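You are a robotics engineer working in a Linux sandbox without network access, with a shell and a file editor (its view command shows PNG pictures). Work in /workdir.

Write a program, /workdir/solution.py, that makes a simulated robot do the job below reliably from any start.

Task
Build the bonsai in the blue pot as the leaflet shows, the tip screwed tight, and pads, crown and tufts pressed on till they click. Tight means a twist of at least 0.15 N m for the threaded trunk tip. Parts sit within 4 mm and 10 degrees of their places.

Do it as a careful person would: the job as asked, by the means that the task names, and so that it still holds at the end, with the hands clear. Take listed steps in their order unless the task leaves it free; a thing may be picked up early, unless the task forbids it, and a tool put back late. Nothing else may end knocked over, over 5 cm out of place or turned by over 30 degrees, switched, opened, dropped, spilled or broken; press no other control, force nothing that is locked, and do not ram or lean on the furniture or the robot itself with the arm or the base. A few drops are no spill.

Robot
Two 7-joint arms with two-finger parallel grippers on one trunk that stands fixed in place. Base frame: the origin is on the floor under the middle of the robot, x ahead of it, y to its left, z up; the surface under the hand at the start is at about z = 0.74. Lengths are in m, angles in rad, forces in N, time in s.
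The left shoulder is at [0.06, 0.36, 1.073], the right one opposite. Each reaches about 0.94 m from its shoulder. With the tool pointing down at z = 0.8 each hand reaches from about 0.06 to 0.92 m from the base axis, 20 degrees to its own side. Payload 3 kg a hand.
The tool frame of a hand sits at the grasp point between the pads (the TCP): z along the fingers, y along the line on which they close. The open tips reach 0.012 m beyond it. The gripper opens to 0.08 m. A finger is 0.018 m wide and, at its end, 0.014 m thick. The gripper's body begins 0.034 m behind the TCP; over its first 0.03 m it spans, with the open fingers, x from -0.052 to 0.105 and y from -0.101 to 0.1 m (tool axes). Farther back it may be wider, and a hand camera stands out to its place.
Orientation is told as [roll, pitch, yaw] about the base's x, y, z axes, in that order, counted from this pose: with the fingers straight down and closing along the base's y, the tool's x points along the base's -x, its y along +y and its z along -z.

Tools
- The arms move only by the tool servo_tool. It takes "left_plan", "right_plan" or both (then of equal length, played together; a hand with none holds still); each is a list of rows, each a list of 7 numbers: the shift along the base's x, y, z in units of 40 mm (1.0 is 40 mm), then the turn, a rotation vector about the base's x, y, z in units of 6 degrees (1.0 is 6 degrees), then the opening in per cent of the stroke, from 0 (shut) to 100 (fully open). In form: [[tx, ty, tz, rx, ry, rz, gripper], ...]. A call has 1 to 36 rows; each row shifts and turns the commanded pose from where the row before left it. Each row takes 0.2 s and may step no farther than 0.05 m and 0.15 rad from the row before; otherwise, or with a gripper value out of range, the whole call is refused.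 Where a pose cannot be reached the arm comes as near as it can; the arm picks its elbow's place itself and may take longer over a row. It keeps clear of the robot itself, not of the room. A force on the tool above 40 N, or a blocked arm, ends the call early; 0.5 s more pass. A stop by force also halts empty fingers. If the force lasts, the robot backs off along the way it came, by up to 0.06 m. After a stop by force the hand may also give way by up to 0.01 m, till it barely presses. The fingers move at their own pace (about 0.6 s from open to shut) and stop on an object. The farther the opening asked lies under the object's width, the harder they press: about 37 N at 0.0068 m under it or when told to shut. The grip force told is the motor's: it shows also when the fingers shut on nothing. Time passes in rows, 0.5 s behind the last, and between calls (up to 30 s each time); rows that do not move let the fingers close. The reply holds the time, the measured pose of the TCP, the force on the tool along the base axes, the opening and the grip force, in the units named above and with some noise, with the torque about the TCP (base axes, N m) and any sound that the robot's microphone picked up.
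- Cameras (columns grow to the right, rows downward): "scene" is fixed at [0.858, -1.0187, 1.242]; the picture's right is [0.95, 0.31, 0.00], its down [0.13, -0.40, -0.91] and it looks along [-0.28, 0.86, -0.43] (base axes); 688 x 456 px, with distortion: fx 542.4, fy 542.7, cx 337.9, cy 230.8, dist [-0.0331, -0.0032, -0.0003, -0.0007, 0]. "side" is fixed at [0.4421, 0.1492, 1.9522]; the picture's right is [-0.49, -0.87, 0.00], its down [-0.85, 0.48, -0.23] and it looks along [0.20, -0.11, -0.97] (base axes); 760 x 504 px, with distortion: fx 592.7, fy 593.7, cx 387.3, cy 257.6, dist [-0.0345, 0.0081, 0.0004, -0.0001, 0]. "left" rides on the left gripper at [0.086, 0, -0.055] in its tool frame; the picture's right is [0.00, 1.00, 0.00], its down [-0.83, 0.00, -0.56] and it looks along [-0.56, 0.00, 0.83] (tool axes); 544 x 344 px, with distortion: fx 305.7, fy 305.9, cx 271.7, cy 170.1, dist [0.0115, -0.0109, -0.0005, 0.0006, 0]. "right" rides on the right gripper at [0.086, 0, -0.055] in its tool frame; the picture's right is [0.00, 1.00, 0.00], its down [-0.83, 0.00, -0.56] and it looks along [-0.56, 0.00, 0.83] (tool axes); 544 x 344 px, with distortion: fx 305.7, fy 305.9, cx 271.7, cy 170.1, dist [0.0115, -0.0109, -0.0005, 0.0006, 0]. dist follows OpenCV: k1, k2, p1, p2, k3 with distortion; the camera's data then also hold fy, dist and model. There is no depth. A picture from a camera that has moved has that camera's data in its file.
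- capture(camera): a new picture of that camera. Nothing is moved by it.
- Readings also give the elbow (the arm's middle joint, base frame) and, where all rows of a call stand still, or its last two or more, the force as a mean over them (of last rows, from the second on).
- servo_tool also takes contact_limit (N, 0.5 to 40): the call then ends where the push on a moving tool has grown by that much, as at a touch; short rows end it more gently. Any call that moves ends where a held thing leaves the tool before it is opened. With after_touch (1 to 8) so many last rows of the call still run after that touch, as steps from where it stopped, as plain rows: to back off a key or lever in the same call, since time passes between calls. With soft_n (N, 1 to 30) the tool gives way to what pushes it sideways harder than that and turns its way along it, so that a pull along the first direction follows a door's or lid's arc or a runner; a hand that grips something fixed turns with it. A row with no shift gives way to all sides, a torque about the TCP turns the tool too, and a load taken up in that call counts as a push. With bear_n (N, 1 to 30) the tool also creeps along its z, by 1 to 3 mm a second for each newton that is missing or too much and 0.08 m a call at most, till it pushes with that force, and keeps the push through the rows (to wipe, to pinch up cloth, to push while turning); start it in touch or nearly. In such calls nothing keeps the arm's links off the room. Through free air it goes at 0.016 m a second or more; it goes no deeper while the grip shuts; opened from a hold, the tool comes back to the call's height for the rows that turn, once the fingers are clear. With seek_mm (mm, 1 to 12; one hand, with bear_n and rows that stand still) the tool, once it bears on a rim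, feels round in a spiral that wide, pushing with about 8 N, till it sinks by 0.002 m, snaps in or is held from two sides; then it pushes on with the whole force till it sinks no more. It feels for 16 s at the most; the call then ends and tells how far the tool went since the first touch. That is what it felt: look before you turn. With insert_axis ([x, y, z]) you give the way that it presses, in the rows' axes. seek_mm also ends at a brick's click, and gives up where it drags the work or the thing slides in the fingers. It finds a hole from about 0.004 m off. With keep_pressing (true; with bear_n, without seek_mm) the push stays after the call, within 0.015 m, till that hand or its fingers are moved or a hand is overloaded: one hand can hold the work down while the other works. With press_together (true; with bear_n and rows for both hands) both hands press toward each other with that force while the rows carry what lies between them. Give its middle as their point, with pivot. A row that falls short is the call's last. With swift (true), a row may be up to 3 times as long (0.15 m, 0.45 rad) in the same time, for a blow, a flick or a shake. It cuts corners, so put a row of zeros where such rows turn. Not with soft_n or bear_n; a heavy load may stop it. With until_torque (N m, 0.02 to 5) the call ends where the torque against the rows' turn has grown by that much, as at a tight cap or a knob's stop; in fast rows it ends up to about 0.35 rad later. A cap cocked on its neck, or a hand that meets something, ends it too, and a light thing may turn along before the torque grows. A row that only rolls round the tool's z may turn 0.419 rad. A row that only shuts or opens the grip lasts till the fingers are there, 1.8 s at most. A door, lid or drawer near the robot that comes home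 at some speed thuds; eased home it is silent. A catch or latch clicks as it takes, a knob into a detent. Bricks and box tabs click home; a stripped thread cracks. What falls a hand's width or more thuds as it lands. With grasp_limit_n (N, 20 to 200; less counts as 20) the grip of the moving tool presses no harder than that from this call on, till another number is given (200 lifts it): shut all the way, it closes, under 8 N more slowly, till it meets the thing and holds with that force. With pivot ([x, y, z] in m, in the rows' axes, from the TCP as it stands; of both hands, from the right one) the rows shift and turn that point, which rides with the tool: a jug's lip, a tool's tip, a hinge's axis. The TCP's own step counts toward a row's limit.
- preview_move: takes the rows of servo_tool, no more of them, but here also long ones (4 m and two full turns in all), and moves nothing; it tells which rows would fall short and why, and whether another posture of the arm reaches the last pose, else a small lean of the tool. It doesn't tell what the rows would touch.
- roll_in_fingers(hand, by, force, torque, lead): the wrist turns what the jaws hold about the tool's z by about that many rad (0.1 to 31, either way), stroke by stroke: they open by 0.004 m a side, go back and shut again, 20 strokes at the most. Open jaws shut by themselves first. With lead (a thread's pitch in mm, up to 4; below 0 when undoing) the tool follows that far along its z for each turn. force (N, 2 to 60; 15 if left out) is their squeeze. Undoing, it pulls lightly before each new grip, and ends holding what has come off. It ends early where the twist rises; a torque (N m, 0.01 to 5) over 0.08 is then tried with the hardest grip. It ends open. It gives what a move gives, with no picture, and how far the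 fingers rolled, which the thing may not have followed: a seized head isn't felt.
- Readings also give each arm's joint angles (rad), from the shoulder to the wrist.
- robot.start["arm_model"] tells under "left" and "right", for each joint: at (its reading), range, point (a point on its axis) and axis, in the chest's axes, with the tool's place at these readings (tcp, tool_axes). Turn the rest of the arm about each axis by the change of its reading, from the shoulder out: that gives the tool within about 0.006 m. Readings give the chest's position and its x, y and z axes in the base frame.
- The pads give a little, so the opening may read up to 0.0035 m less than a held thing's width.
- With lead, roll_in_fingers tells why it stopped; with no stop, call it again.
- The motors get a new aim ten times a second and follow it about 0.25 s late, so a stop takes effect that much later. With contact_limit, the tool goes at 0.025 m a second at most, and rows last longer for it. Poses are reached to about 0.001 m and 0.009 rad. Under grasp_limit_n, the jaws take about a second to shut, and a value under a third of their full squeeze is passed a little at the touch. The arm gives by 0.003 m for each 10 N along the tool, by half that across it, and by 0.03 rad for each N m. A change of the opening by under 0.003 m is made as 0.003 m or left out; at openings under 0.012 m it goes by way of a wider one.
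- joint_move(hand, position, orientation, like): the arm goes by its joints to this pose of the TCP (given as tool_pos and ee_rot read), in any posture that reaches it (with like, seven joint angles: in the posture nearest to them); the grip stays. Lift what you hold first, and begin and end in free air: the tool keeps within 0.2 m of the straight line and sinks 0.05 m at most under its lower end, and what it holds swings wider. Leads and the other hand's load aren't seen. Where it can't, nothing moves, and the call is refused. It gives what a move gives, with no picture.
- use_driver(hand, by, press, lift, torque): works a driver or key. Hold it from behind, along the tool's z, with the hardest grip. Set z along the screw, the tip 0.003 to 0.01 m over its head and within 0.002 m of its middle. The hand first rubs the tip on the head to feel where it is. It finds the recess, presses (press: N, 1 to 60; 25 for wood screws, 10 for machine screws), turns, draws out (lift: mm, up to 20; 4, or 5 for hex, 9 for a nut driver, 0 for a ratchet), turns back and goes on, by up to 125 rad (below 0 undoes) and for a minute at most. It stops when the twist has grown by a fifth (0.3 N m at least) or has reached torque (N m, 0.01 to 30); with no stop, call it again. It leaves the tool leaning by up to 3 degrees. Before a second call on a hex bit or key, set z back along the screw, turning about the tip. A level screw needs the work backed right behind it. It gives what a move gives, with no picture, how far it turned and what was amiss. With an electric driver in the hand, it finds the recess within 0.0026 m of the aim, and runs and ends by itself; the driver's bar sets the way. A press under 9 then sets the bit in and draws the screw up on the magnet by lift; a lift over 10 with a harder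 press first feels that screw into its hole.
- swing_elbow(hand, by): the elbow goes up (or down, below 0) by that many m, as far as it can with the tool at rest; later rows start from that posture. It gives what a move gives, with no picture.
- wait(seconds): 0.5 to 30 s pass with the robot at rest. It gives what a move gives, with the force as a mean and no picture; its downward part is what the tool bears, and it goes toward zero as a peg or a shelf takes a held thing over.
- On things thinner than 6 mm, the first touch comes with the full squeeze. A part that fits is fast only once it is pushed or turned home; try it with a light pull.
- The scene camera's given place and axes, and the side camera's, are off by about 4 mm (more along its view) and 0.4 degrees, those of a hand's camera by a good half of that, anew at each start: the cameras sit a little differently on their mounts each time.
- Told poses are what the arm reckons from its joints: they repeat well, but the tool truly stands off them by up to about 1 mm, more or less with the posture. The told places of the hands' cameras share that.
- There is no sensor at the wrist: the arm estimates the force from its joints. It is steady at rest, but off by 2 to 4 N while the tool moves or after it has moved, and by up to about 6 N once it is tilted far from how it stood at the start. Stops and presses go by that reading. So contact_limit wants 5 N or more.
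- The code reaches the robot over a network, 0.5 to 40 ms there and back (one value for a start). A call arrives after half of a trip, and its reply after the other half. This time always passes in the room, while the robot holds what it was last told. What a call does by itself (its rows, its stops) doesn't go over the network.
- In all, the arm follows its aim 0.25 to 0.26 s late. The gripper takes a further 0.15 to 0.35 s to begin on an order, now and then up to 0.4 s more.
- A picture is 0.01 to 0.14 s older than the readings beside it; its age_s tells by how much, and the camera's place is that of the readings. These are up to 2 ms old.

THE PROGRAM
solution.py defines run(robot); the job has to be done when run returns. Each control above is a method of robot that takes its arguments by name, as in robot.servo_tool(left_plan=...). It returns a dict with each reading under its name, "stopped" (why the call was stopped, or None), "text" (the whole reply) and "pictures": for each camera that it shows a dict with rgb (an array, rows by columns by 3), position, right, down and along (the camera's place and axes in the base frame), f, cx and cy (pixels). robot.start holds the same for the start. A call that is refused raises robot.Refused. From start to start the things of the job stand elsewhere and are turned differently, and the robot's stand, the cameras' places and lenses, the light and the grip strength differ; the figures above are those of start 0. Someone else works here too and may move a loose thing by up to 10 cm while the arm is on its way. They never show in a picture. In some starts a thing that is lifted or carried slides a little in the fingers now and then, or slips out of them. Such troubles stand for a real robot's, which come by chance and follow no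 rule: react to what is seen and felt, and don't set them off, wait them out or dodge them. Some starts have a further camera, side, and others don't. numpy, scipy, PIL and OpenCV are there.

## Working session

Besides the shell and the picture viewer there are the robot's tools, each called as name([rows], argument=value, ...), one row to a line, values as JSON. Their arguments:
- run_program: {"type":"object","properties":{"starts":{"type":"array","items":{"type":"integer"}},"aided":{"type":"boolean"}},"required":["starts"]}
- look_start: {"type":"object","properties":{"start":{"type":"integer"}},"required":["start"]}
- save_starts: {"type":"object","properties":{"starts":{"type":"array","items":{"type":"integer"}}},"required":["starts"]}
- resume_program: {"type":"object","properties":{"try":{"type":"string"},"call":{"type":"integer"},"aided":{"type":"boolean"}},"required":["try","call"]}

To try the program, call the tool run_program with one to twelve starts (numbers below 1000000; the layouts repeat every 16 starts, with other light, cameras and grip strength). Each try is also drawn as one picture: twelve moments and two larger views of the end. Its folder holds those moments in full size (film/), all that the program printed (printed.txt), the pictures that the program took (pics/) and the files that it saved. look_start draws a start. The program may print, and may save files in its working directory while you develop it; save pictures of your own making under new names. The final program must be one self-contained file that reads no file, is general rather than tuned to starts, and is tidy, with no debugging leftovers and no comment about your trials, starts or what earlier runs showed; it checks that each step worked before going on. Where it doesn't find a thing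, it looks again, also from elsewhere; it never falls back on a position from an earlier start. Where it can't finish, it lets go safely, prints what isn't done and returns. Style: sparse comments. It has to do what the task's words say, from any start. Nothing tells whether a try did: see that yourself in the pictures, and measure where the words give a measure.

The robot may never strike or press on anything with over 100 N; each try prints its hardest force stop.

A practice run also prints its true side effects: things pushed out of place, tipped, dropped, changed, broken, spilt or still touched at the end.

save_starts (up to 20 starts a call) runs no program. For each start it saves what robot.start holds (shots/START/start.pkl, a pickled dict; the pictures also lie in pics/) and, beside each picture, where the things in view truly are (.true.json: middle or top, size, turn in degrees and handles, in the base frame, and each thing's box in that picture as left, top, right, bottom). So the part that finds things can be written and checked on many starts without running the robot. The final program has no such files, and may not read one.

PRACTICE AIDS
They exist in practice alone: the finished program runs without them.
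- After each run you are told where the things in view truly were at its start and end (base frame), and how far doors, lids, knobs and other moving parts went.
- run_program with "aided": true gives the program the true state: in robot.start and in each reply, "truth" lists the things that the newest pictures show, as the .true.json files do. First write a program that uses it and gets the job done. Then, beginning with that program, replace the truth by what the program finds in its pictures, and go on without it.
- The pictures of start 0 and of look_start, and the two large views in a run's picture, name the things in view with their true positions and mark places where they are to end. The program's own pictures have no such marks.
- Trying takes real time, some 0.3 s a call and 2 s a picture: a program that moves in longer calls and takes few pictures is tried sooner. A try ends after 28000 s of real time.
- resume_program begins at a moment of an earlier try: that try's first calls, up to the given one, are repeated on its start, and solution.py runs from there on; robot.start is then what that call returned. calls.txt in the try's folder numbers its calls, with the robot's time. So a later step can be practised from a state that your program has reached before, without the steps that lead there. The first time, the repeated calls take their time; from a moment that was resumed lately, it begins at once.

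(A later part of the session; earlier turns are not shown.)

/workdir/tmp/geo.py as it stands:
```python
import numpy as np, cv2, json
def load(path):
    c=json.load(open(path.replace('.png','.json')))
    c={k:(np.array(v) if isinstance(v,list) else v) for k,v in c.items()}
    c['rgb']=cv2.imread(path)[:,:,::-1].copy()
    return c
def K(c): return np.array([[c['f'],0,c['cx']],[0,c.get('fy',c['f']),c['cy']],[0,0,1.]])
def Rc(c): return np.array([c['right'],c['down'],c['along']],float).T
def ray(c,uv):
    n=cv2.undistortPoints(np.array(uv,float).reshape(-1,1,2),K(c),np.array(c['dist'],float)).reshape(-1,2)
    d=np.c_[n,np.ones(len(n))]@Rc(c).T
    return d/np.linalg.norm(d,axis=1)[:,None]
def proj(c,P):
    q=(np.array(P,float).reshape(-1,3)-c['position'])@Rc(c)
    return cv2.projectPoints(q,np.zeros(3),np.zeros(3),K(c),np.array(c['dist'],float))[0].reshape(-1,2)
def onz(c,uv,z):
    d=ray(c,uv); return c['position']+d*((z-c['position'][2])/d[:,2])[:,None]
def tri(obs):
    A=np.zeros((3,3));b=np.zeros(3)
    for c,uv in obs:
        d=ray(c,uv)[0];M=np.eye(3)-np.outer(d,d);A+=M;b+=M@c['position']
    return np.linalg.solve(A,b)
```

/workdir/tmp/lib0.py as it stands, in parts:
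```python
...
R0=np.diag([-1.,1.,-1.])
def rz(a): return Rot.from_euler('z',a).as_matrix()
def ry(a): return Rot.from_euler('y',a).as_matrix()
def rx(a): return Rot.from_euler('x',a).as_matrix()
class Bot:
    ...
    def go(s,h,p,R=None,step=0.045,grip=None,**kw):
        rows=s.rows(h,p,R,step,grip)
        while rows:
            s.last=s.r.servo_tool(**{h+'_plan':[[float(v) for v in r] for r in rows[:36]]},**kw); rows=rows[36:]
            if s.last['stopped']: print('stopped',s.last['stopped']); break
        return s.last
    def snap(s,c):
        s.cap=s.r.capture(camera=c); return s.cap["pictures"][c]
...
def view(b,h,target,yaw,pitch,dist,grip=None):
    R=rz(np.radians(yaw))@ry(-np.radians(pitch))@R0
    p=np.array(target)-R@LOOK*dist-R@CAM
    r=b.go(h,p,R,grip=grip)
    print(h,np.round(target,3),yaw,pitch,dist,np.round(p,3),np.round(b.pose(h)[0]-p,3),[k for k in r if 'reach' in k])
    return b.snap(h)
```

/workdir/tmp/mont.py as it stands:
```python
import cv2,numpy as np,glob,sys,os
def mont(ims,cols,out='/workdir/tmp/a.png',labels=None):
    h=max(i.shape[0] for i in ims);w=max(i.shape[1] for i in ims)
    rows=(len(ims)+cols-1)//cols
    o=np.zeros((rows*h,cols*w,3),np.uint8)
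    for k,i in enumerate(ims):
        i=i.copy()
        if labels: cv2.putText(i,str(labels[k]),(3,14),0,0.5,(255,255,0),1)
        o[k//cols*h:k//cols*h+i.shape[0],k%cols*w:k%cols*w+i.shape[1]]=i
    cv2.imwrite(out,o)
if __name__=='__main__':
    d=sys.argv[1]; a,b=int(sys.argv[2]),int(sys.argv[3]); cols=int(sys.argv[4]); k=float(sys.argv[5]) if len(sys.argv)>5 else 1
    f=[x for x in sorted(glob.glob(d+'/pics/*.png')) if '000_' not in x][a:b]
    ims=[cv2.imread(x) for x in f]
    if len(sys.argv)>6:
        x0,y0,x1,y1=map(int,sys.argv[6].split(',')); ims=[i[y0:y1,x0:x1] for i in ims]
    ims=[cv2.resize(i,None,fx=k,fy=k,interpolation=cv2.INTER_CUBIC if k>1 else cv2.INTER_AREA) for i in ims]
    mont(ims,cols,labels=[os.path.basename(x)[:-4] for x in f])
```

View /workdir/tmp/b.png

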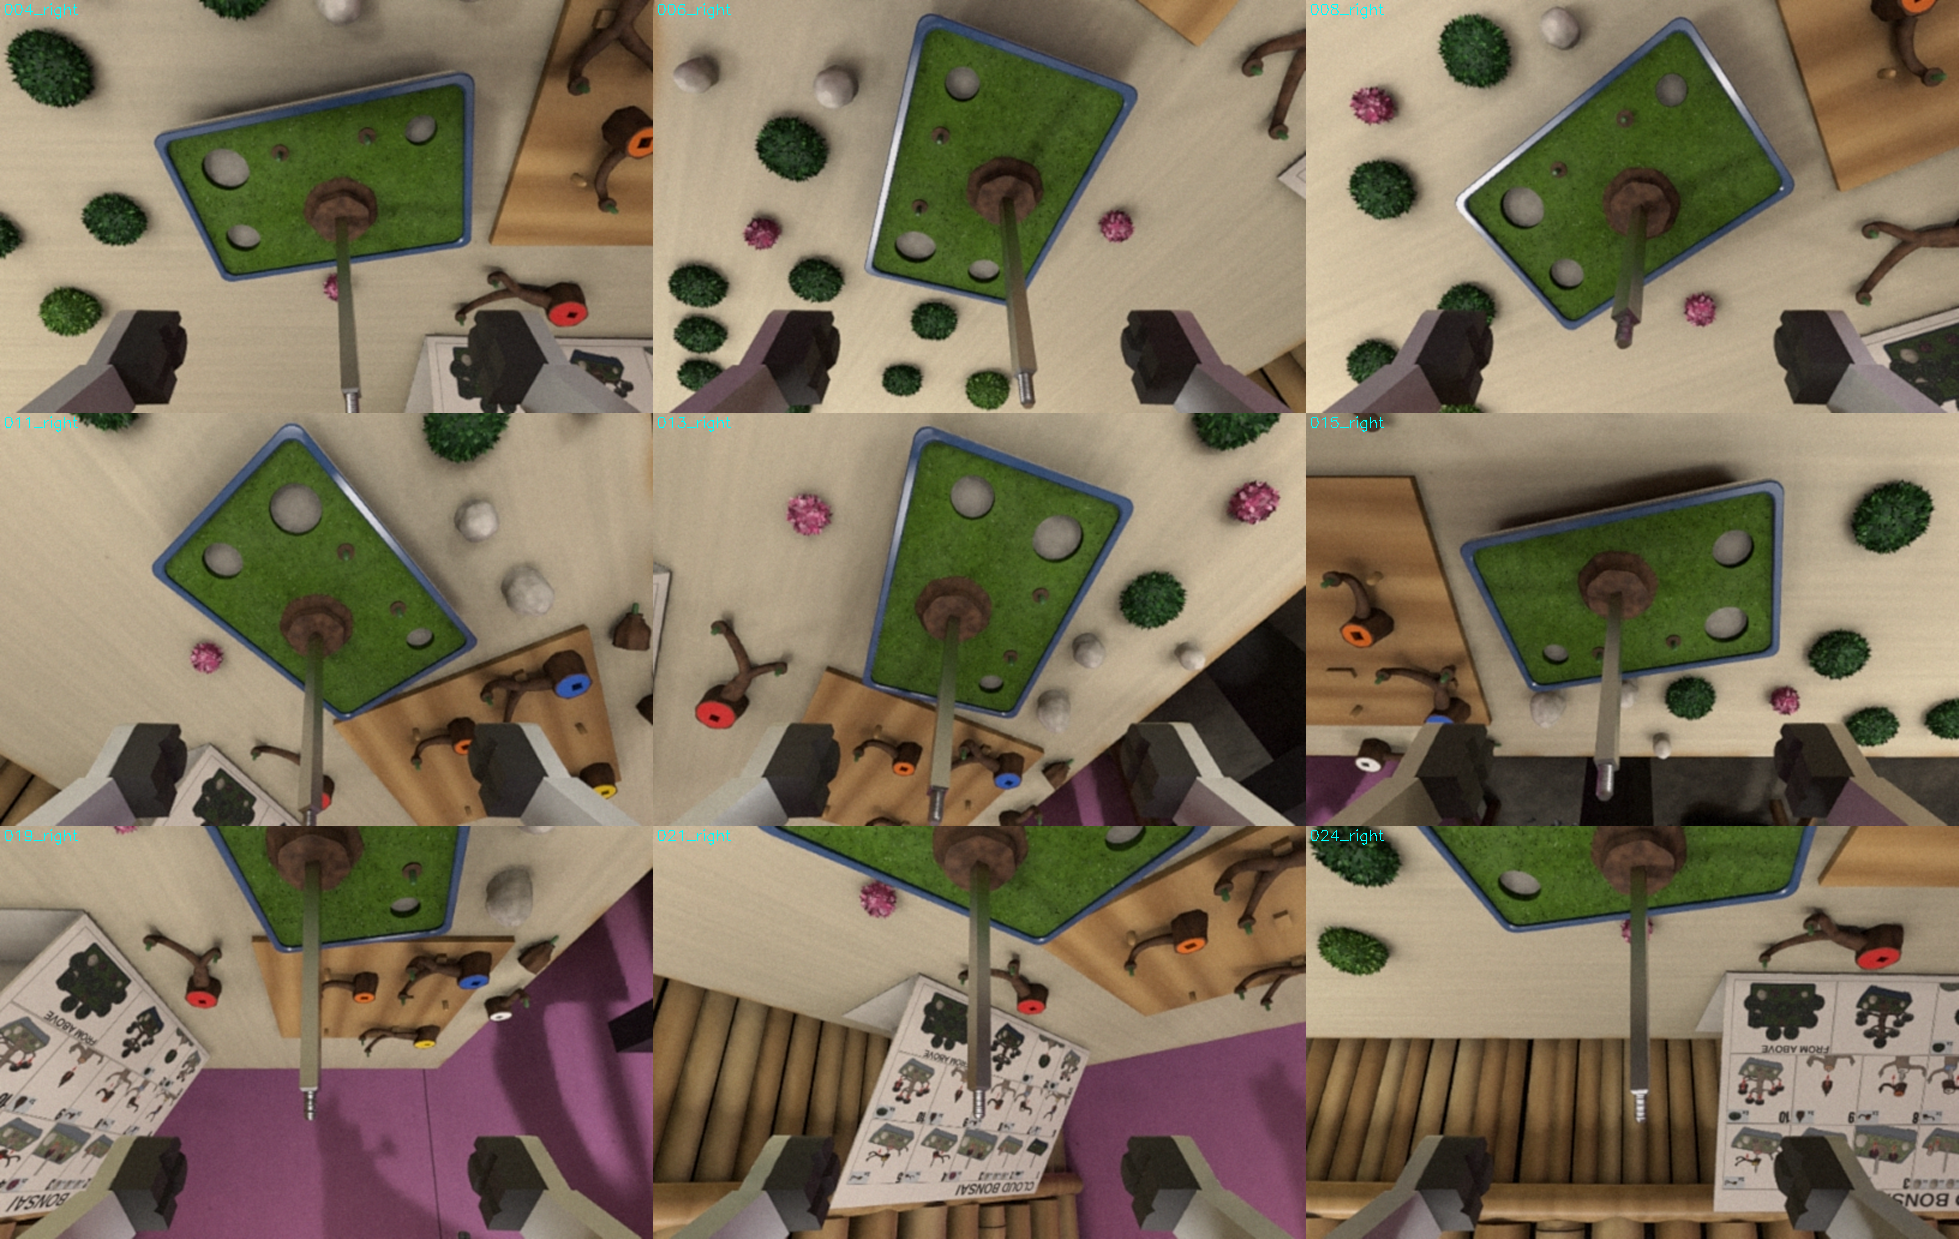

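View /workdir/tmp/a.png

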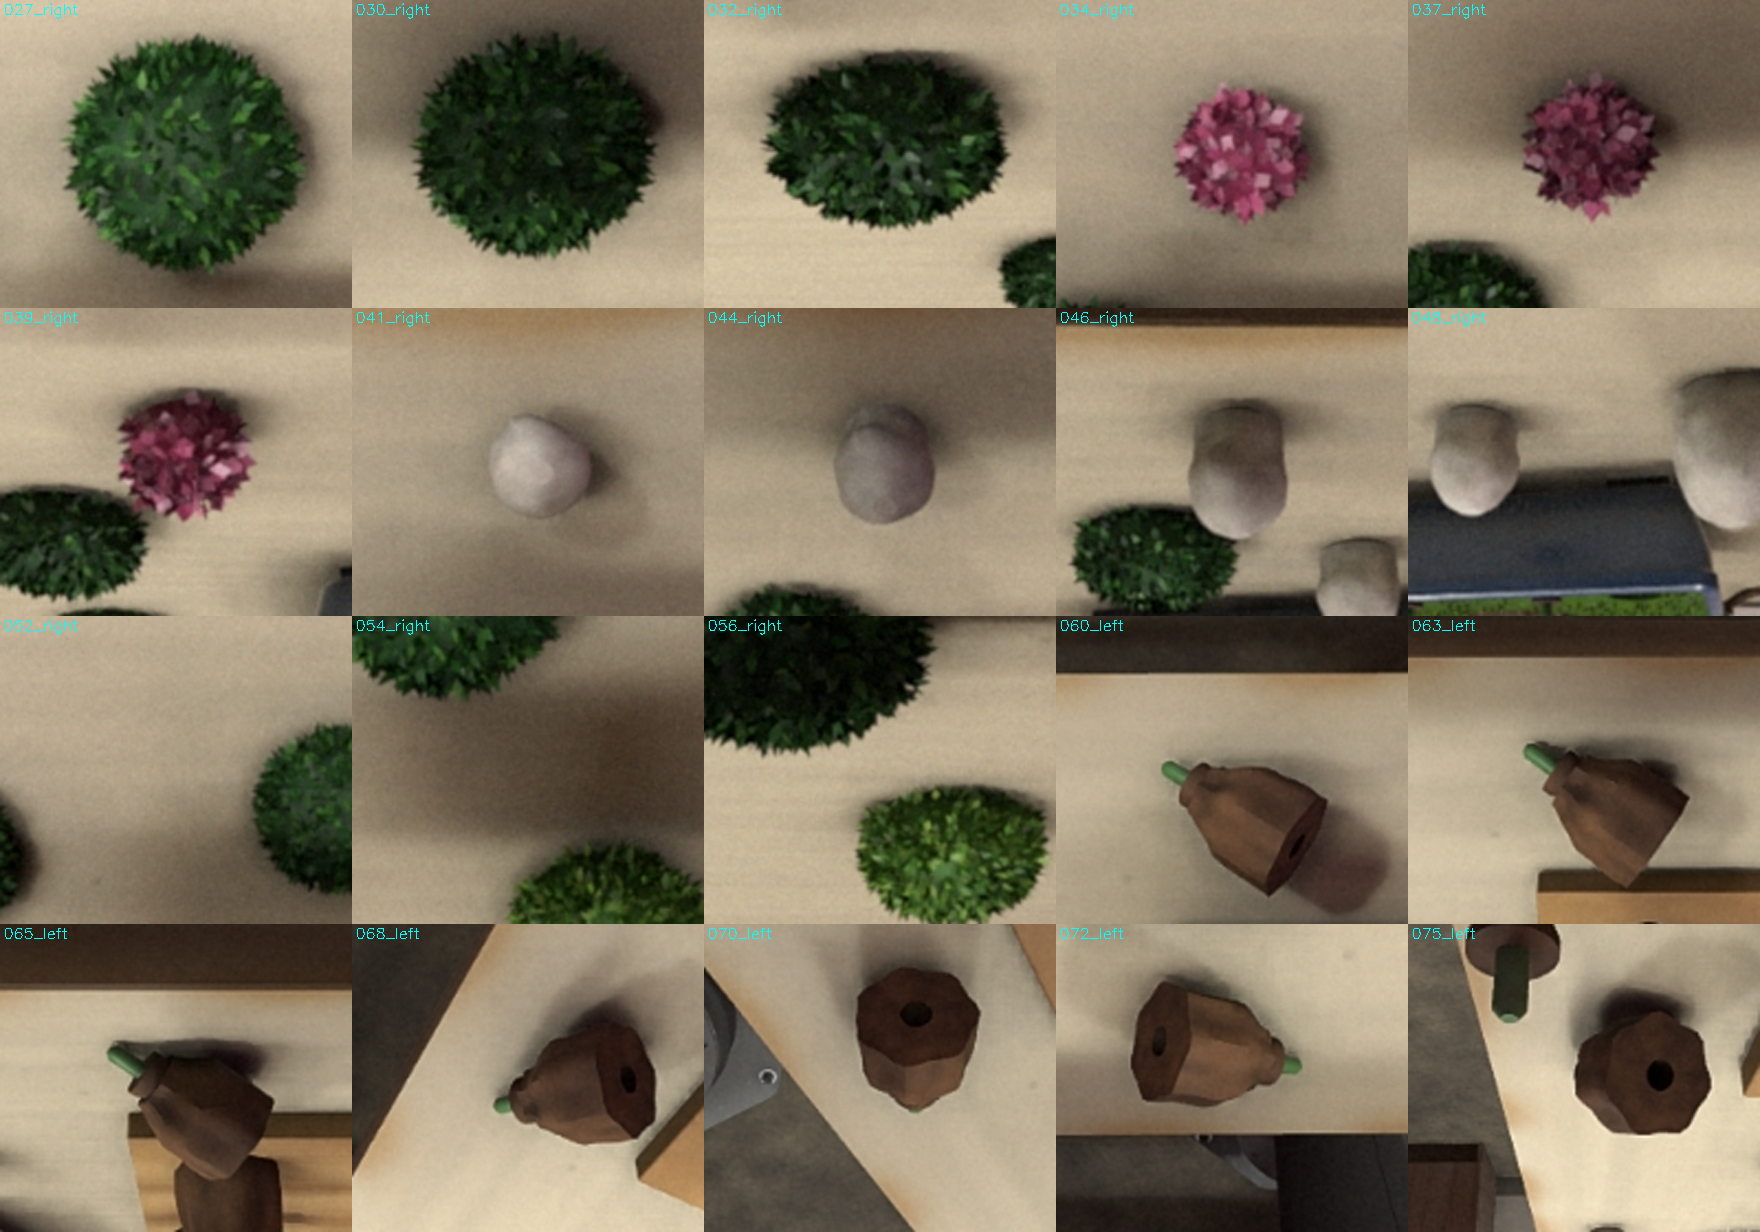

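```bash
cd /workdir; cat tmp/lib0.py > solution.py; cat >> solution.py <<'E'
def run(robot):
    b=Bot(robot)
    b.go('left',[0.5,0.15,1.05],R0,grip=45)
    c=np.array([0.48,0.15,1.09])
    R=rz(np.radians(90))@ry(-np.radians(56))@R0
    b.go('right',[0.48,-0.25,1.05],R)
    view(b,'right',c,90,56,0.36)
    view(b,'right',c+[0.02,0,-0.03],90,65,0.30)
    b.go('left',[0.5,0.15,1.05],rz(-np.pi/2)@R0)
    b.snap('right')
    view(b,'right',c,90,56,0.36)
    b.go('left',[0.5,0.15,1.05],R0)
    b.go('left',[0.5,0.2,1.05],rz(np.pi/2)@R0)
    b.snap('right')
    b.go('left',[0.5,0.15,1.05],R0)
    b.go('left',[0.5,0.10,1.09],rx(-np.pi/2*0.9)@R0)
    b.snap('right')
E
```

```text
(no output)
```

run_program(starts=[0])

```text
start 0: the program ran to its end; ended at 22 s after 16 calls; force stops 0; side effects: none; picture: runs/006_start0/film.png
truly, at the start (base frame, m): glazed pot middle [0.72, -0.035, 0.839], turned -78.0 degrees; large rock middle [0.581, 0.051, 0.76], turned -60.0 degrees; medium rock middle [0.597, -0.028, 0.755], turned 109.0 degrees; small rock middle [0.511, -0.069, 0.753], turned -135.0 degrees; thickest trunk section middle [0.868, 0.169, 0.755], turned 86.0 degrees; thick trunk section middle [0.614, 0.353, 0.768], turned -4.0 degrees; medium trunk section middle [0.601, 0.156, 0.768], turned -91.0 degrees; thin trunk section middle [0.489, 0.243, 0.759], turned 76.0 degrees; thinnest trunk section middle [0.703, 0.189, 0.768], turned 4.0 degrees; blossom tuft middle [0.856, -0.023, 0.75], turned 152.0 degrees; blossom tuft middle [0.581, -0.191, 0.75], turned 3.0 degrees; foliage pad middle [0.683, -0.497, 0.75], turned 6.0 degrees; foliage pad middle [0.539, -0.296, 0.75], turned 144.0 degrees; foliage pad middle [0.563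, -0.467, 0.75], turned 43.0 degrees; foliage pad middle [0.583, -0.094, 0.75], turned 0.0 degrees; foliage pad middle [0.788, -0.349, 0.75], turned 141.0 degrees
truly, at the end (base frame, m): glazed pot middle [0.72, -0.035, 0.839], turned -78.0 degrees; large rock middle [0.581, 0.051, 0.76], turned -60.0 degrees; medium rock middle [0.597, -0.028, 0.755], turned 109.0 degrees; small rock middle [0.511, -0.069, 0.753], turned -135.0 degrees; thickest trunk section middle [0.868, 0.169, 0.755], turned 86.0 degrees; thick trunk section middle [0.614, 0.353, 0.768], turned -4.0 degrees; medium trunk section middle [0.601, 0.156, 0.768], turned -91.0 degrees; thin trunk section middle [0.489, 0.243, 0.759], turned 76.0 degrees; thinnest trunk section middle [0.703, 0.189, 0.768], turned 4.0 degrees; blossom tuft middle [0.856, -0.023, 0.75], turned 152.0 degrees; blossom tuft middle [0.581, -0.191, 0.75], turned 3.0 degrees; foliage pad middle [0.683, -0.497, 0.75], turned 6.0 degrees; foliage pad middle [0.539, -0.296, 0.75], turned 144.0 degrees; foliage pad middle [0.563, -0.467, 0.75], turned 43.0 degrees; foliage pad middle [0.583, -0.094, 0.75], turned 0.0 degrees; foliage pad middle [0.788, -0.349, 0.75], turned 141.0 degrees
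right [0.48 0.15 1.09] 90 56 0.36 [ 0.48  -0.116  1.129] [-0.001  0.     0.   ] []
right [0.5  0.15 1.06] 90 65 0.3 [ 0.5   -0.06   1.066] [ 0.    -0.001  0.   ] []
right [0.48 0.15 1.09] 90 56 0.36 [ 0.48  -0.116  1.129] [ 0.  0. -0.] []
```

```bash
cd /workdir; python3 tmp/mont.py runs/006_start0 0 9 3 1.2
```

```text
(no output)
```

View /workdir/tmp/a.png

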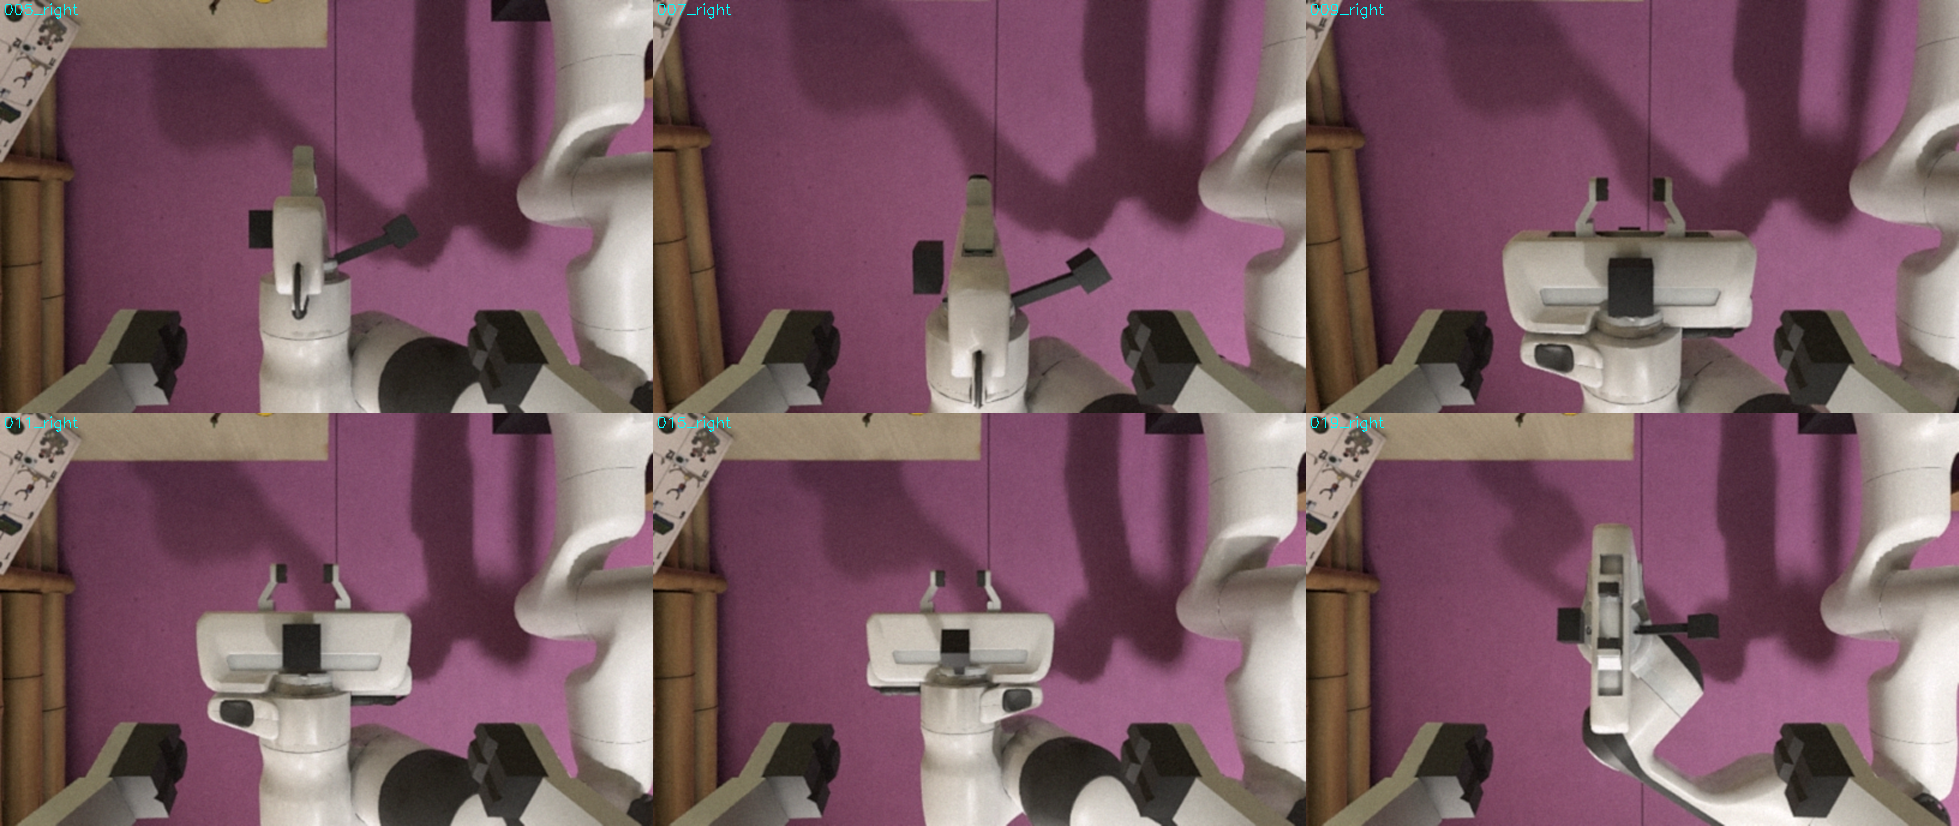

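```bash
cd /workdir/tmp; python3 -c "
from geo import *
P='../runs/006_start0/pics/'
# rectified side view on the plane y=0 of the left tool
outs=[]
for n in ('005','007'):
    c=load(P+n+'_right.png')
    xs=np.arange(-0.08,0.13,0.0003);zs=np.arange(-0.16,0.03,0.0003)
    X,Z=np.meshgrid(xs,zs)
    W=np.stack([0.5-X,0*X+0.15,1.05-Z],-1).reshape(-1,3)
    uv=proj(c,W).reshape(*X.shape,2).astype(np.float32)
    o=cv2.remap(c['rgb'],uv[...,0],uv[...,1],cv2.INTER_CUBIC)[:,:,::-1].copy()
    for x in np.arange(-0.08,0.13,0.02):
        u=int((x+0.08)/0.0003);cv2.line(o,(u,0),(u,o.shape[0]),(0,255,255),1);cv2.putText(o,'%d'%round(x*1000),(u+2,12),0,0.45,(255,255,255))
    for z in np.arange(-0.16,0.03,0.02):
        v=int((z+0.16)/0.0003);cv2.line(o,(0,v),(o.shape[1],v),(0,255,255),1);cv2.putText(o,'%d'%round(z*1000),(2,v-2),0,0.45,(255,255,255))
    outs.append(o)
cv2.imwrite('a.png',np.hstack(outs))
"
```

```text
(no output)
```

View /workdir/tmp/a.png

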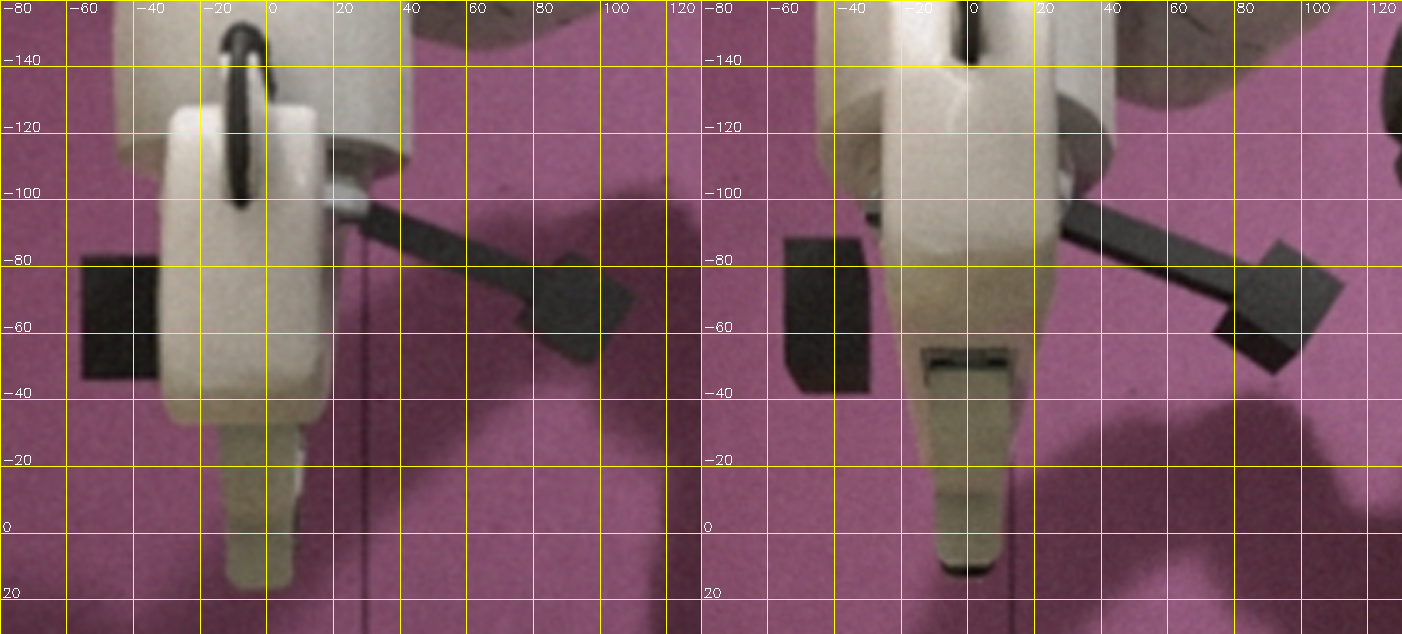

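```bash
cd /workdir/tmp; cat > c1.py <<'E'
from geo import *
import pickle,glob
from scipy.spatial.transform import Rotation as Rot
from scipy.optimize import least_squares
np.set_printoptions(precision=4,suppress=True,linewidth=170)
R0=np.diag([-1.,1,-1])
for s in range(0,16,3):
    st=pickle.load(open(f'../shots/{s}/start.pkl','rb'))
    for h in('left','right'):
        c=st['pictures'][h];m=st['arm_model'][h];R=np.array(m['tool_axes']).T
        print(s,h,(c['position']-st[h+'_tool_pos'])@R,c['right']@R,c['along']@R,c['cx'],c['cy'],c['fy'],c['dist'])
f=[x for x in sorted(glob.glob('../runs/004_start0/pics/*left.png')) if '000_' not in x]
C=[load(x) for x in f]
def blob(c,P,mask,rad):
    uv=proj(c,P)[0]
    n,lab,st,ce=cv2.connectedComponentsWithStats(mask.astype(np.uint8))
    k=[i for i in range(1,n) if st[i,4]>12 and np.linalg.norm(ce[i]-uv)<rad]
    if not k: return None
    return ce[min(k,key=lambda i:np.linalg.norm(ce[i]-uv))]
# rough hole centres
G={'yellow':0,'white':8,'blue':16,'orange':24}
c=C[0];print('y',onz(c,[(130+214/1.6,50+118/1.6)],0.773), tri([(C[0],(130+214/1.6,50+118/1.6)),(C[3],(130+(1495-1344)/1.6,50+177/1.6))]))
print('w',tri([(C[8],(130+289/1.6,50+(953-736)/1.6)),(C[11],(130+(1626-1344)/1.6,50+(903-736)/1.6))]))
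E
python3 c1.py; cd ..; python3 tmp/mont.py runs/004_start0 16 32 4 1.3 130,50,410,280; cp tmp/a.png tmp/b.png;  python3 tmp/mont.py runs/005_start0 29 34 5 1.3 130,50,410,280; python3 -c "
import cv2,numpy as np
a=cv2.imread('tmp/a.png');b=cv2.imread('tmp/b.png');cv2.imwrite('tmp/a.png',np.vstack([b[[*range(0,299),*range(598,897)]],a[:,:b.shape[1]]]))"
```

```text
0 left [ 0.0857  0.0001 -0.0537] [-0.0016  1.     -0.0019] [-0.5631  0.0007  0.8263] 271.7 170.1 305.9 [ 0.0115 -0.0109 -0.0005  0.0006  0.    ]
0 right [ 0.0858  0.0002 -0.0556] [-0.0015  1.     -0.0021] [-0.5631  0.0008  0.8265] 271.7 170.1 305.9 [ 0.0115 -0.0109 -0.0005  0.0006  0.    ]
3 left [ 0.0854 -0.     -0.0541] [0.0011 1.     0.0007] [-0.5619  0.0001  0.8274] 271.7 170.1 305.9 [ 0.0115 -0.0109 -0.0005  0.0006  0.    ]
3 right [ 0.086  -0.0003 -0.0554] [0.0014 1.     0.0008] [-0.5619  0.0001  0.8272] 271.7 170.1 305.9 [ 0.0115 -0.0109 -0.0005  0.0006  0.    ]
6 left [ 0.0866  0.0001 -0.0533] [-0.0001  1.     -0.0006] [-0.5627  0.0005  0.8267] 271.7 170.1 305.9 [ 0.0115 -0.0109 -0.0005  0.0006  0.    ]
6 right [ 0.0851  0.0004 -0.0556] [ 0.0001  1.     -0.0005] [-0.5627  0.0005  0.8266] 271.7 170.1 305.9 [ 0.0115 -0.0109 -0.0005  0.0006  0.    ]
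9 left [ 0.086   0.     -0.0541] [-0.0002  1.     -0.0002] [-0.5623  0.0001  0.8269] 271.7 170.1 305.9 [ 0.0115 -0.0109 -0.0005  0.0006  0.    ]
9 right [ 0.0852  0.     -0.0555] [-0.0005  1.     -0.0003] [-0.5624 -0.      0.8268] 271.7 170.1 305.9 [ 0.0115 -0.0109 -0.0005  0.0006  0.    ]
12 left [ 0.0856  0.0001 -0.054 ] [-0.0015  1.     -0.0007] [-0.5622 -0.0002  0.8271] 271.7 170.1 305.9 [ 0.0115 -0.0109 -0.0005  0.0006  0.    ]
12 right [ 0.085   0.0002 -0.0558] [-0.0017  1.     -0.0007] [-0.5622 -0.0004  0.8271] 271.7 170.1 305.9 [ 0.0115 -0.0109 -0.0005  0.0006  0.    ]
15 left [ 0.0858  0.     -0.0543] [-0.0012  1.      0.001 ] [-0.5637 -0.0016  0.8259] 271.7 170.1 305.9 [ 0.0115 -0.0109 -0.0005  0.0006  0.    ]
15 right [ 0.0857  0.0001 -0.0553] [-0.0011  1.      0.0008] [-0.5638 -0.0013  0.826 ] 271.7 170.1 305.9 [ 0.0115 -0.0109 -0.0005  0.0006  0.    ]
y [[0.5709 0.3504 0.773 ]] [0.5707 0.3504 0.7746]
w [0.4964 0.2645 0.7658]
```

View /workdir/tmp/a.png

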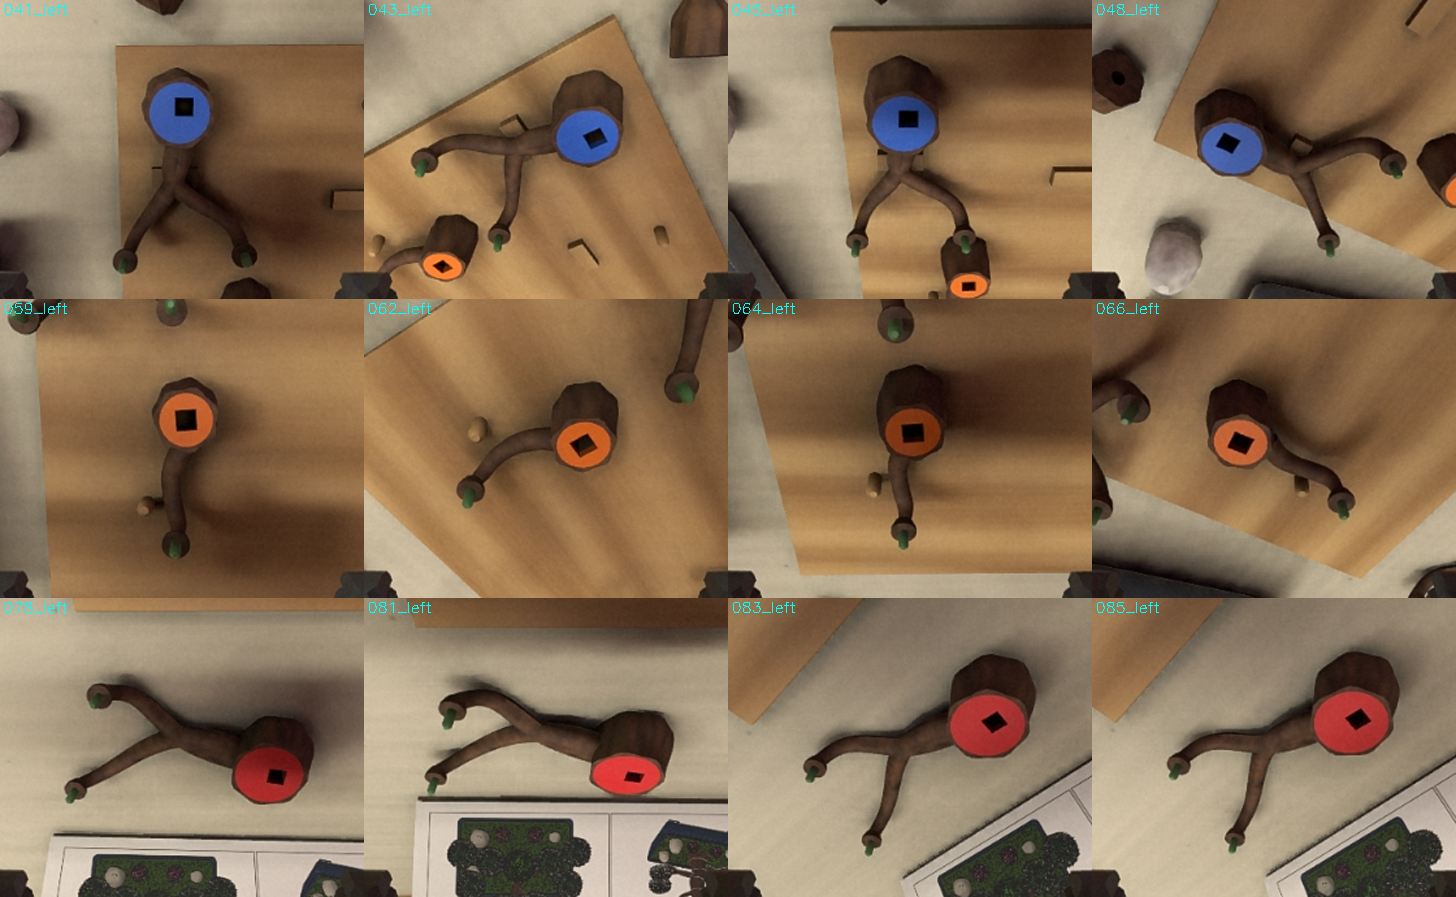

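```bash
mkdir -p /workdir/src; cd /workdir/src; cat > a_base.py <<'E'
"""Builds the cloud bonsai kit with two arms, guided by the hand cameras."""
import cv2
import numpy as np
from scipy.spatial.transform import Rotation

MM = 1e-3
UP = np.array([0.0, 0.0, 1.0])
DOWNWARD = np.diag([-1.0, 1.0, -1.0])
HANDS = ("left", "right")


# ---------------------------------------------------------------- geometry

def unit(v):
    v = np.asarray(v, float)
    return v / np.maximum(np.linalg.norm(v, axis=-1, keepdims=True), 1e-12)


def norm(v):
    return float(np.linalg.norm(v))


def turn(rotvec):
    return cv2.Rodrigues(np.asarray(rotvec, float))[0]


def rotvec(R):
    return Rotation.from_matrix(R).as_rotvec()


def yawed(angle):
    return turn(UP * angle)


def align(a, b):
    """The smallest turn that takes direction a to direction b."""
    axis = np.cross(unit(a), unit(b))
    return turn(unit(axis) * np.arctan2(norm(axis), unit(a) @ unit(b)))


def pose(R=None, p=(0, 0, 0)):
    T = np.eye(4)
    T[:3, 3] = p
    if R is not None:
        T[:3, :3] = R
    return T


def inverse(T):
    return pose(T[:3, :3].T, -T[:3, :3].T @ T[:3, 3])


def apply(T, points):
    return np.asarray(points, float) @ T[:3, :3].T + T[:3, 3]


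def shifted(T, by):
    return pose(T[:3, :3], T[:3, 3] + by)


def nudged(T, step):
    """T shifted by step[:3] and turned about its origin by step[3:]."""
    return pose(turn(step[3:]) @ T[:3, :3], T[:3, 3] + step[:3])


def difference(A, B):
    """The shift and turn that take pose B to pose A."""
    return np.r_[A[:3, 3] - B[:3, 3], rotvec(A[:3, :3] @ B[:3, :3].T)]


def heading(v):
    return float(np.arctan2(v[1], v[0]))


def tilt_of(T):
    return float(np.arccos(np.clip(T[2, 2], -1, 1)))


def ring(x, y, z, r, n=16):
    a = np.arange(n) * 2 * np.pi / n
    return np.c_[x + r * np.cos(a), y + r * np.sin(a), np.full(n, z)]
E
cat > c_view.py <<'E'


# ---------------------------------------------------------------- pictures and edge fitting

class View:
    """A picture with its camera; `mount` is the hand's shared correction of the told camera pose."""

    def __init__(self, picture, mount=None, tool=None, width=None):
        self.rgb = cv2.GaussianBlur(np.asarray(picture["rgb"], np.float32), (0, 0), 0.6)
        self.size = np.array(self.rgb.shape[1::-1])
        axes = np.array([picture[k] for k in ("right", "down", "along")], float).T
        self.told = pose(Rotation.from_matrix(axes).as_matrix(), picture["position"])
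        self.focal = np.array([picture["f"], picture.get("fy", picture["f"])], float)
        self.centre = np.array([picture["cx"], picture["cy"]], float)
        self.dist = np.array(picture.get("dist", np.zeros(5)), float)
        self.mount = np.zeros(6) if mount is None else mount
        self.tool, self.width = tool, width

    @property
    def camera(self):
        return self.told @ nudged(np.eye(4), self.mount)

    def local(self, points):
        camera = self.camera
        return (np.asarray(points, float) - camera[:3, 3]) @ camera[:3, :3]

    def project(self, points):
        q = self.local(points)
        z = np.maximum(q[..., 2], 1e-3)
        x, y = q[..., 0] / z, q[..., 1] / z
        k1, k2, p1, p2, k3 = self.dist
        r2 = np.minimum(x * x + y * y, 1.5)
        k = 1 + r2 * (k1 + r2 * (k2 + r2 * k3))
        xy = np.stack([x * k + 2 * p1 * x * y + p2 * (r2 + 2 * x * x),
                       y * k + 2 * p2 * x * y + p1 * (r2 + 2 * y * y)], -1)
        return xy * self.focal + self.centre

    def rays(self, pixels):
        matrix = np.array([[self.focal[0], 0, self.centre[0]], [0, self.focal[1], self.centre[1]], [0, 0, 1]])
        xy = cv2.undistortPoints(np.asarray(pixels, float).reshape(-1, 1, 2), matrix, self.dist).reshape(-1, 2)
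        return unit(np.c_[xy, np.ones(len(xy))] @ self.camera[:3, :3].T)

    def at_height(self, pixels, z):
        rays, eye = self.rays(pixels), self.camera[:3, 3]
        return eye + rays * ((z - eye[2]) / np.minimum(rays[:, 2], -0.05))[:, None]

    def inside(self, uv, margin=2):
        return np.all((uv >= margin) & (uv <= self.size - 1 - margin), -1)

    def sample(self, uv, image=None):
        image = self.rgb if image is None else image
        grid = np.asarray(uv, np.float32).reshape(len(uv), -1, 2)
        values = cv2.remap(image, grid, None, cv2.INTER_LINEAR, borderMode=cv2.BORDER_REPLICATE)
        return values.reshape(uv.shape[:-1] + image.shape[2:])

    def paint(self, canvas, points, value):
        if np.all(self.local(points)[:, 2] > 0.005):
            corners = np.clip(self.project(points), -3000, 3000).astype(np.float32)
            cv2.fillConvexPoly(canvas, np.int32(cv2.convexHull(corners) * 16), value, shift=4)

    def fingers(self):
        """The mask of the hand's own fingers."""
        mask = np.zeros(self.rgb.shape[:2], np.uint8)
        if self.tool is not None:
            for piece in finger_pieces(self.width):
                self.paint(mask, apply(self.tool, piece), 1)
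        return cv2.dilate(mask, np.ones((7, 7), np.uint8)) > 0


def outline(view, model, T, hidden=None, spacing=2.5):
    """Visible contour samples of a model: (corner a, corner b, blend, image normal, material)."""
    world = apply(T, model.points)
    uv = view.project(world)
    ahead = view.local(world)[:, 2] > 0.005
    layer = np.zeros(view.rgb.shape[:2], np.uint8)
    found = []
    for material, index in sorted(model.pieces, key=lambda piece: world[piece[1], 2].max() * model.stacked):
        if not ahead[index].all() or np.abs(uv[index]).max() > 3000:
            continue
        hull = index[cv2.convexHull(uv[index].astype(np.float32), returnPoints=False).ravel()]
        cv2.fillConvexPoly(layer, np.int32(uv[hull] * 16), material, shift=4)
        if MATERIALS[material] is None:
            continue
        after = np.roll(hull, -1)
        side = uv[after] - uv[hull]
        length = np.linalg.norm(side, axis=1) + 1e-9
        ends = np.cumsum(length)
        along = np.arange(spacing / 2, ends[-1], spacing)
        k = np.searchsorted(ends, along)
        normal = side[k, ::-1] / length[k, None] * [1, -1]
        found.append((hull[k], after[k], 1 - (ends[k] - along) / length[k], normal, np.full(len(k), material)))
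    if not found:
        return None
    a, b, blend, normal, material = (np.concatenate(x) for x in zip(*found))
    at = uv[a] + (uv[b] - uv[a]) * blend[:, None]
    keep = view.inside(at, 4)
    inner, outer = (np.int32(np.clip(at + normal * s, 0, view.size - 1) + 0.5) for s in (-1.5, 2))
    keep &= (layer[inner[:, 1], inner[:, 0]] == material) & (layer[outer[:, 1], outer[:, 0]] != material)
    for covering, covered in COVERS:
        keep &= (material != covered) | (layer[outer[:, 1], outer[:, 0]] != covering)
    if hidden is not None:
        keep &= ~hidden[inner[:, 1], inner[:, 0]] & ~hidden[outer[:, 1], outer[:, 0]]
    return tuple(x[keep] for x in (a, b, blend, normal, material)) if keep.any() else None


def edge_strength(view, at, normal, material, offsets):
    """How much like the material's border the picture looks at each offset along the normals."""
    steps = np.r_[offsets[0] - 1, offsets[0] - 0.5, offsets, offsets[-1] + 0.5, offsets[-1] + 1]
    line = at[:, None] + normal[:, None] * steps[:, None]
    across = normal[:, None, ::-1] * [1, -1]
    colour = sum(view.sample(line + across * k) for k in (-1, 0, 1)) / 3
    change = colour[:, :-4] - colour[:, 4:]
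    level = (colour[:, :-4] + colour[:, 4:]).mean(-1) / 2 + 25
    strength = np.zeros(change.shape[:2])
    for m in np.unique(material):
        rows, mix = material == m, MATERIALS[m]
        strength[rows] = change[rows] @ mix if np.any(mix) else np.linalg.norm(change[rows], axis=-1) * 0.6
    return strength, level


def find_edges(view, at, normal, material, reach):
    """The nearest clear border along each normal: (pixels, weights)."""
    offsets = np.arange(-reach, reach + 0.1, 0.5)
    strength, level = edge_strength(view, at, normal, material, offsets)
    peak = (strength[:, 1:-1] >= strength[:, :-2]) & (strength[:, 1:-1] > strength[:, 2:])
    contrast = (strength / level)[:, 1:-1]
    merit = peak * np.clip(contrast, 0, 0.5) * np.exp(-0.5 * (offsets[1:-1] / (0.7 * reach)) ** 2)
    best, rows = merit.argmax(1), np.arange(len(at))
    low, mid, high = (strength[rows, best + k] for k in range(3))
    offset = offsets[best + 1] + 0.25 * (high - low) / np.maximum(2 * mid - low - high, 1e-6)
    weight = (merit[rows, best] > 0) * np.clip((contrast[rows, best] - 0.03) / 0.12, 0, 1)
    return at + normal * np.where(weight > 0, offset, 0)[:, None], weight
E
cat > /workdir/tmp/off.py <<'E'
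# offline helpers
import sys,glob,json,pickle,os
import numpy as np,cv2
from scipy.optimize import least_squares
np.set_printoptions(precision=2,suppress=True,linewidth=190)
def src(*names):
    g={}
    for n in names: exec(compile(open('/workdir/src/'+n+'.py').read(),n,'exec'),g)
    return g
def loadpic(path):
    c=json.load(open(path.replace('.png','.json')))
    c['rgb']=cv2.imread(path)[:,:,::-1].copy(); return c
def pics(run,cam=''):
    return [x for x in sorted(glob.glob(f'/workdir/runs/{run}*/pics/*{cam}.png'),key=lambda p:int(os.path.basename(p).split('_')[0])) if '/000_' not in x]
from mont import mont
E
cat > /workdir/tmp/build_sec.py <<'E'
from off import *
G=src('a_base','c_view'); globals().update(G)
BARK,DISC,HOLE,PEG,COLLAR=1,2,3,4,5
G['MATERIALS']={BARK:np.array([-.33,-.33,-.33]),DISC:np.array([.4,.3,.4]),HOLE:np.array([-.4,-.3,-.4]),PEG:np.array([-1.5,1.5,0.])}
G['COVERS']=[(DISC,BARK),(HOLE,DISC),(PEG,BARK)]
class Model:
    stacked=1
    def __init__(s,pieces):
        s.points=np.vstack([p for _,p in pieces])*MM; k=np.cumsum([0]+[len(p) for _,p in pieces])
        s.pieces=[(m,np.arange(k[i],k[i+1])) for i,(m,_) in enumerate(pieces)]
def tube(ctrl,r0,r1,n=10):
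    t=np.linspace(0,1,n+1)[:,None]; c=np.array(ctrl)
    P=(1-t)**3*c[0]+3*t*(1-t)**2*c[1]+3*t*t*(1-t)*c[2]+t**3*c[3]
    d=unit(np.gradient(P,axis=0)); u=unit(np.cross(UP,c[3]-c[0])); u=unit(u-d*(d@u)[:,None]); w=np.cross(d,u)
    a=np.arange(12)*np.pi/6; r=np.linspace(r0,r1,n+1)
    R=P[:,None]+r[:,None,None]*(u[:,None]*np.cos(a)[:,None]+w[:,None]*np.sin(a)[:,None])
    return [np.vstack(R[i:i+2]) for i in range(n)]
def section(q,sh):
    h=q[0]; hole,pr,pl,cr,ct=sh
    pcs=[(BARK,np.vstack([ring(q[1],q[2],0,q[3]),ring(q[4],q[5],h,q[7])])),(DISC,ring(q[4],q[5],h+.01,q[6],32)),
      (HOLE,np.array([[x*hole,y*hole,h+.02] for x in(-1,1) for y in(-1,1)]))]
    for t in q[8:].reshape(-1,14):
        c=t[:12].reshape(4,3); x,y,z=c[3]
        pcs+=[(BARK,p) for p in tube([c[0],c[1],c[2],c[3]-[0,0,2]],t[12],t[13])]
        pcs+=[(BARK,np.vstack([ring(x,y,z-ct,cr),ring(x,y,z,cr)])),(PEG,np.vstack([ring(x,y,z,pr,12),ring(x,y,z+pl-1,pr,12),ring(x,y,z+pl,pr-1,12)]))]
    return Model(pcs)
if __name__=='__main__':
    F=pics('004'); V=[View(loadpic(f)) for f in F]; W=[View(loadpic(f)) for f in pics('005')[29:34]]
    def tri(obs):
        A=np.zeros((3,3));b=np.zeros(3)
        for v,uv in obs:
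            d=v.rays(uv)[0];M=np.eye(3)-np.outer(d,d);A+=M;b+=M@v.camera[:3,3]
        return np.linalg.solve(A,b)
    a=lambda k,x,y:(V[k],(130+(x-448*(k%4))/1.6,50+(y-368*(k//4))/1.6))
    b=lambda k,x,y,row:((V if row<2 else W)[k],(130+(x-364*(k%4))/1.3,50+(y-299*row)/1.3))
    D={'yellow':(-4,[[a(2,1109,131),a(3,1495,177)],[a(2,1052,332),a(3,1675,321)],[a(2,1178,310),a(3,1735,220)],[a(2,1100,225),a(3,1605,220)]]),
     'white':(76,[[a(8,289,953),a(11,1626,903)],[a(10,1017,944),a(11,1528,1013)]]),
     'blue':(-91,[[b(17,595,138,0),b(19,1228,143,0)],[b(17,425,160,0),b(19,1329,241,0)],[b(17,499,236,0),b(19,1393,162,0)],[b(17,515,145,0),b(19,1300,157,0)]]),
     'orange':(4,[[b(25,583,444,1),b(27,1240,442,1)],[b(25,470,490,1),b(27,1341,501,1)]]),
     'red':(86,[[b(0,276,776,2),b(2,994,721,2)],[b(0,99,695,2),b(2,815,767,2)],[b(0,76,790,2),b(2,872,840,2)],[b(0,178,736,2),b(2,900,742,2)]])}
    out={}
    for k,(yaw,o) in D.items():
        P=np.array([tri(x) for x in o]); R=yawed(np.radians(yaw))
        if k=='red': R=R@turn([0,-np.radians(7),0])
        T=pose(R,P[0]-R@UP*0.025); L=apply(inverse(T),P)*1000
        print(k,T[:3,3]*1000,L.tolist() and L); out[k]=(T,L)
    pickle.dump(out,open('init_sec.pkl','wb'))
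E
cd /workdir/tmp; python3 build_sec.py
```

```text
yellow [570.69 350.5  750.  ] [[  0.     0.    25.  ]
 [104.28 -21.42  25.56]
 [ 86.    34.71  25.56]
 [ 51.84  -1.65  11.08]]
white [496.45 264.54 740.74] [[  0.     0.    25.  ]
 [-56.61  -8.36  26.11]]
blue [570.79 155.28 750.2 ] [[  0.     0.    25.  ]
 [ 27.31  74.04  25.37]
 [-30.06  70.06  25.93]
 [  2.39  41.79   2.18]]
orange [683.56 189.12 749.63] [[ 0.    0.   25.  ]
 [52.2  -8.07 26.45]]
red [874.33 216.22 743.92] [[  -0.      0.     25.  ]
 [ -88.1    32.01   23.86]
 [-103.39  -25.75   25.84]
 [ -50.88    8.64   10.44]]
```

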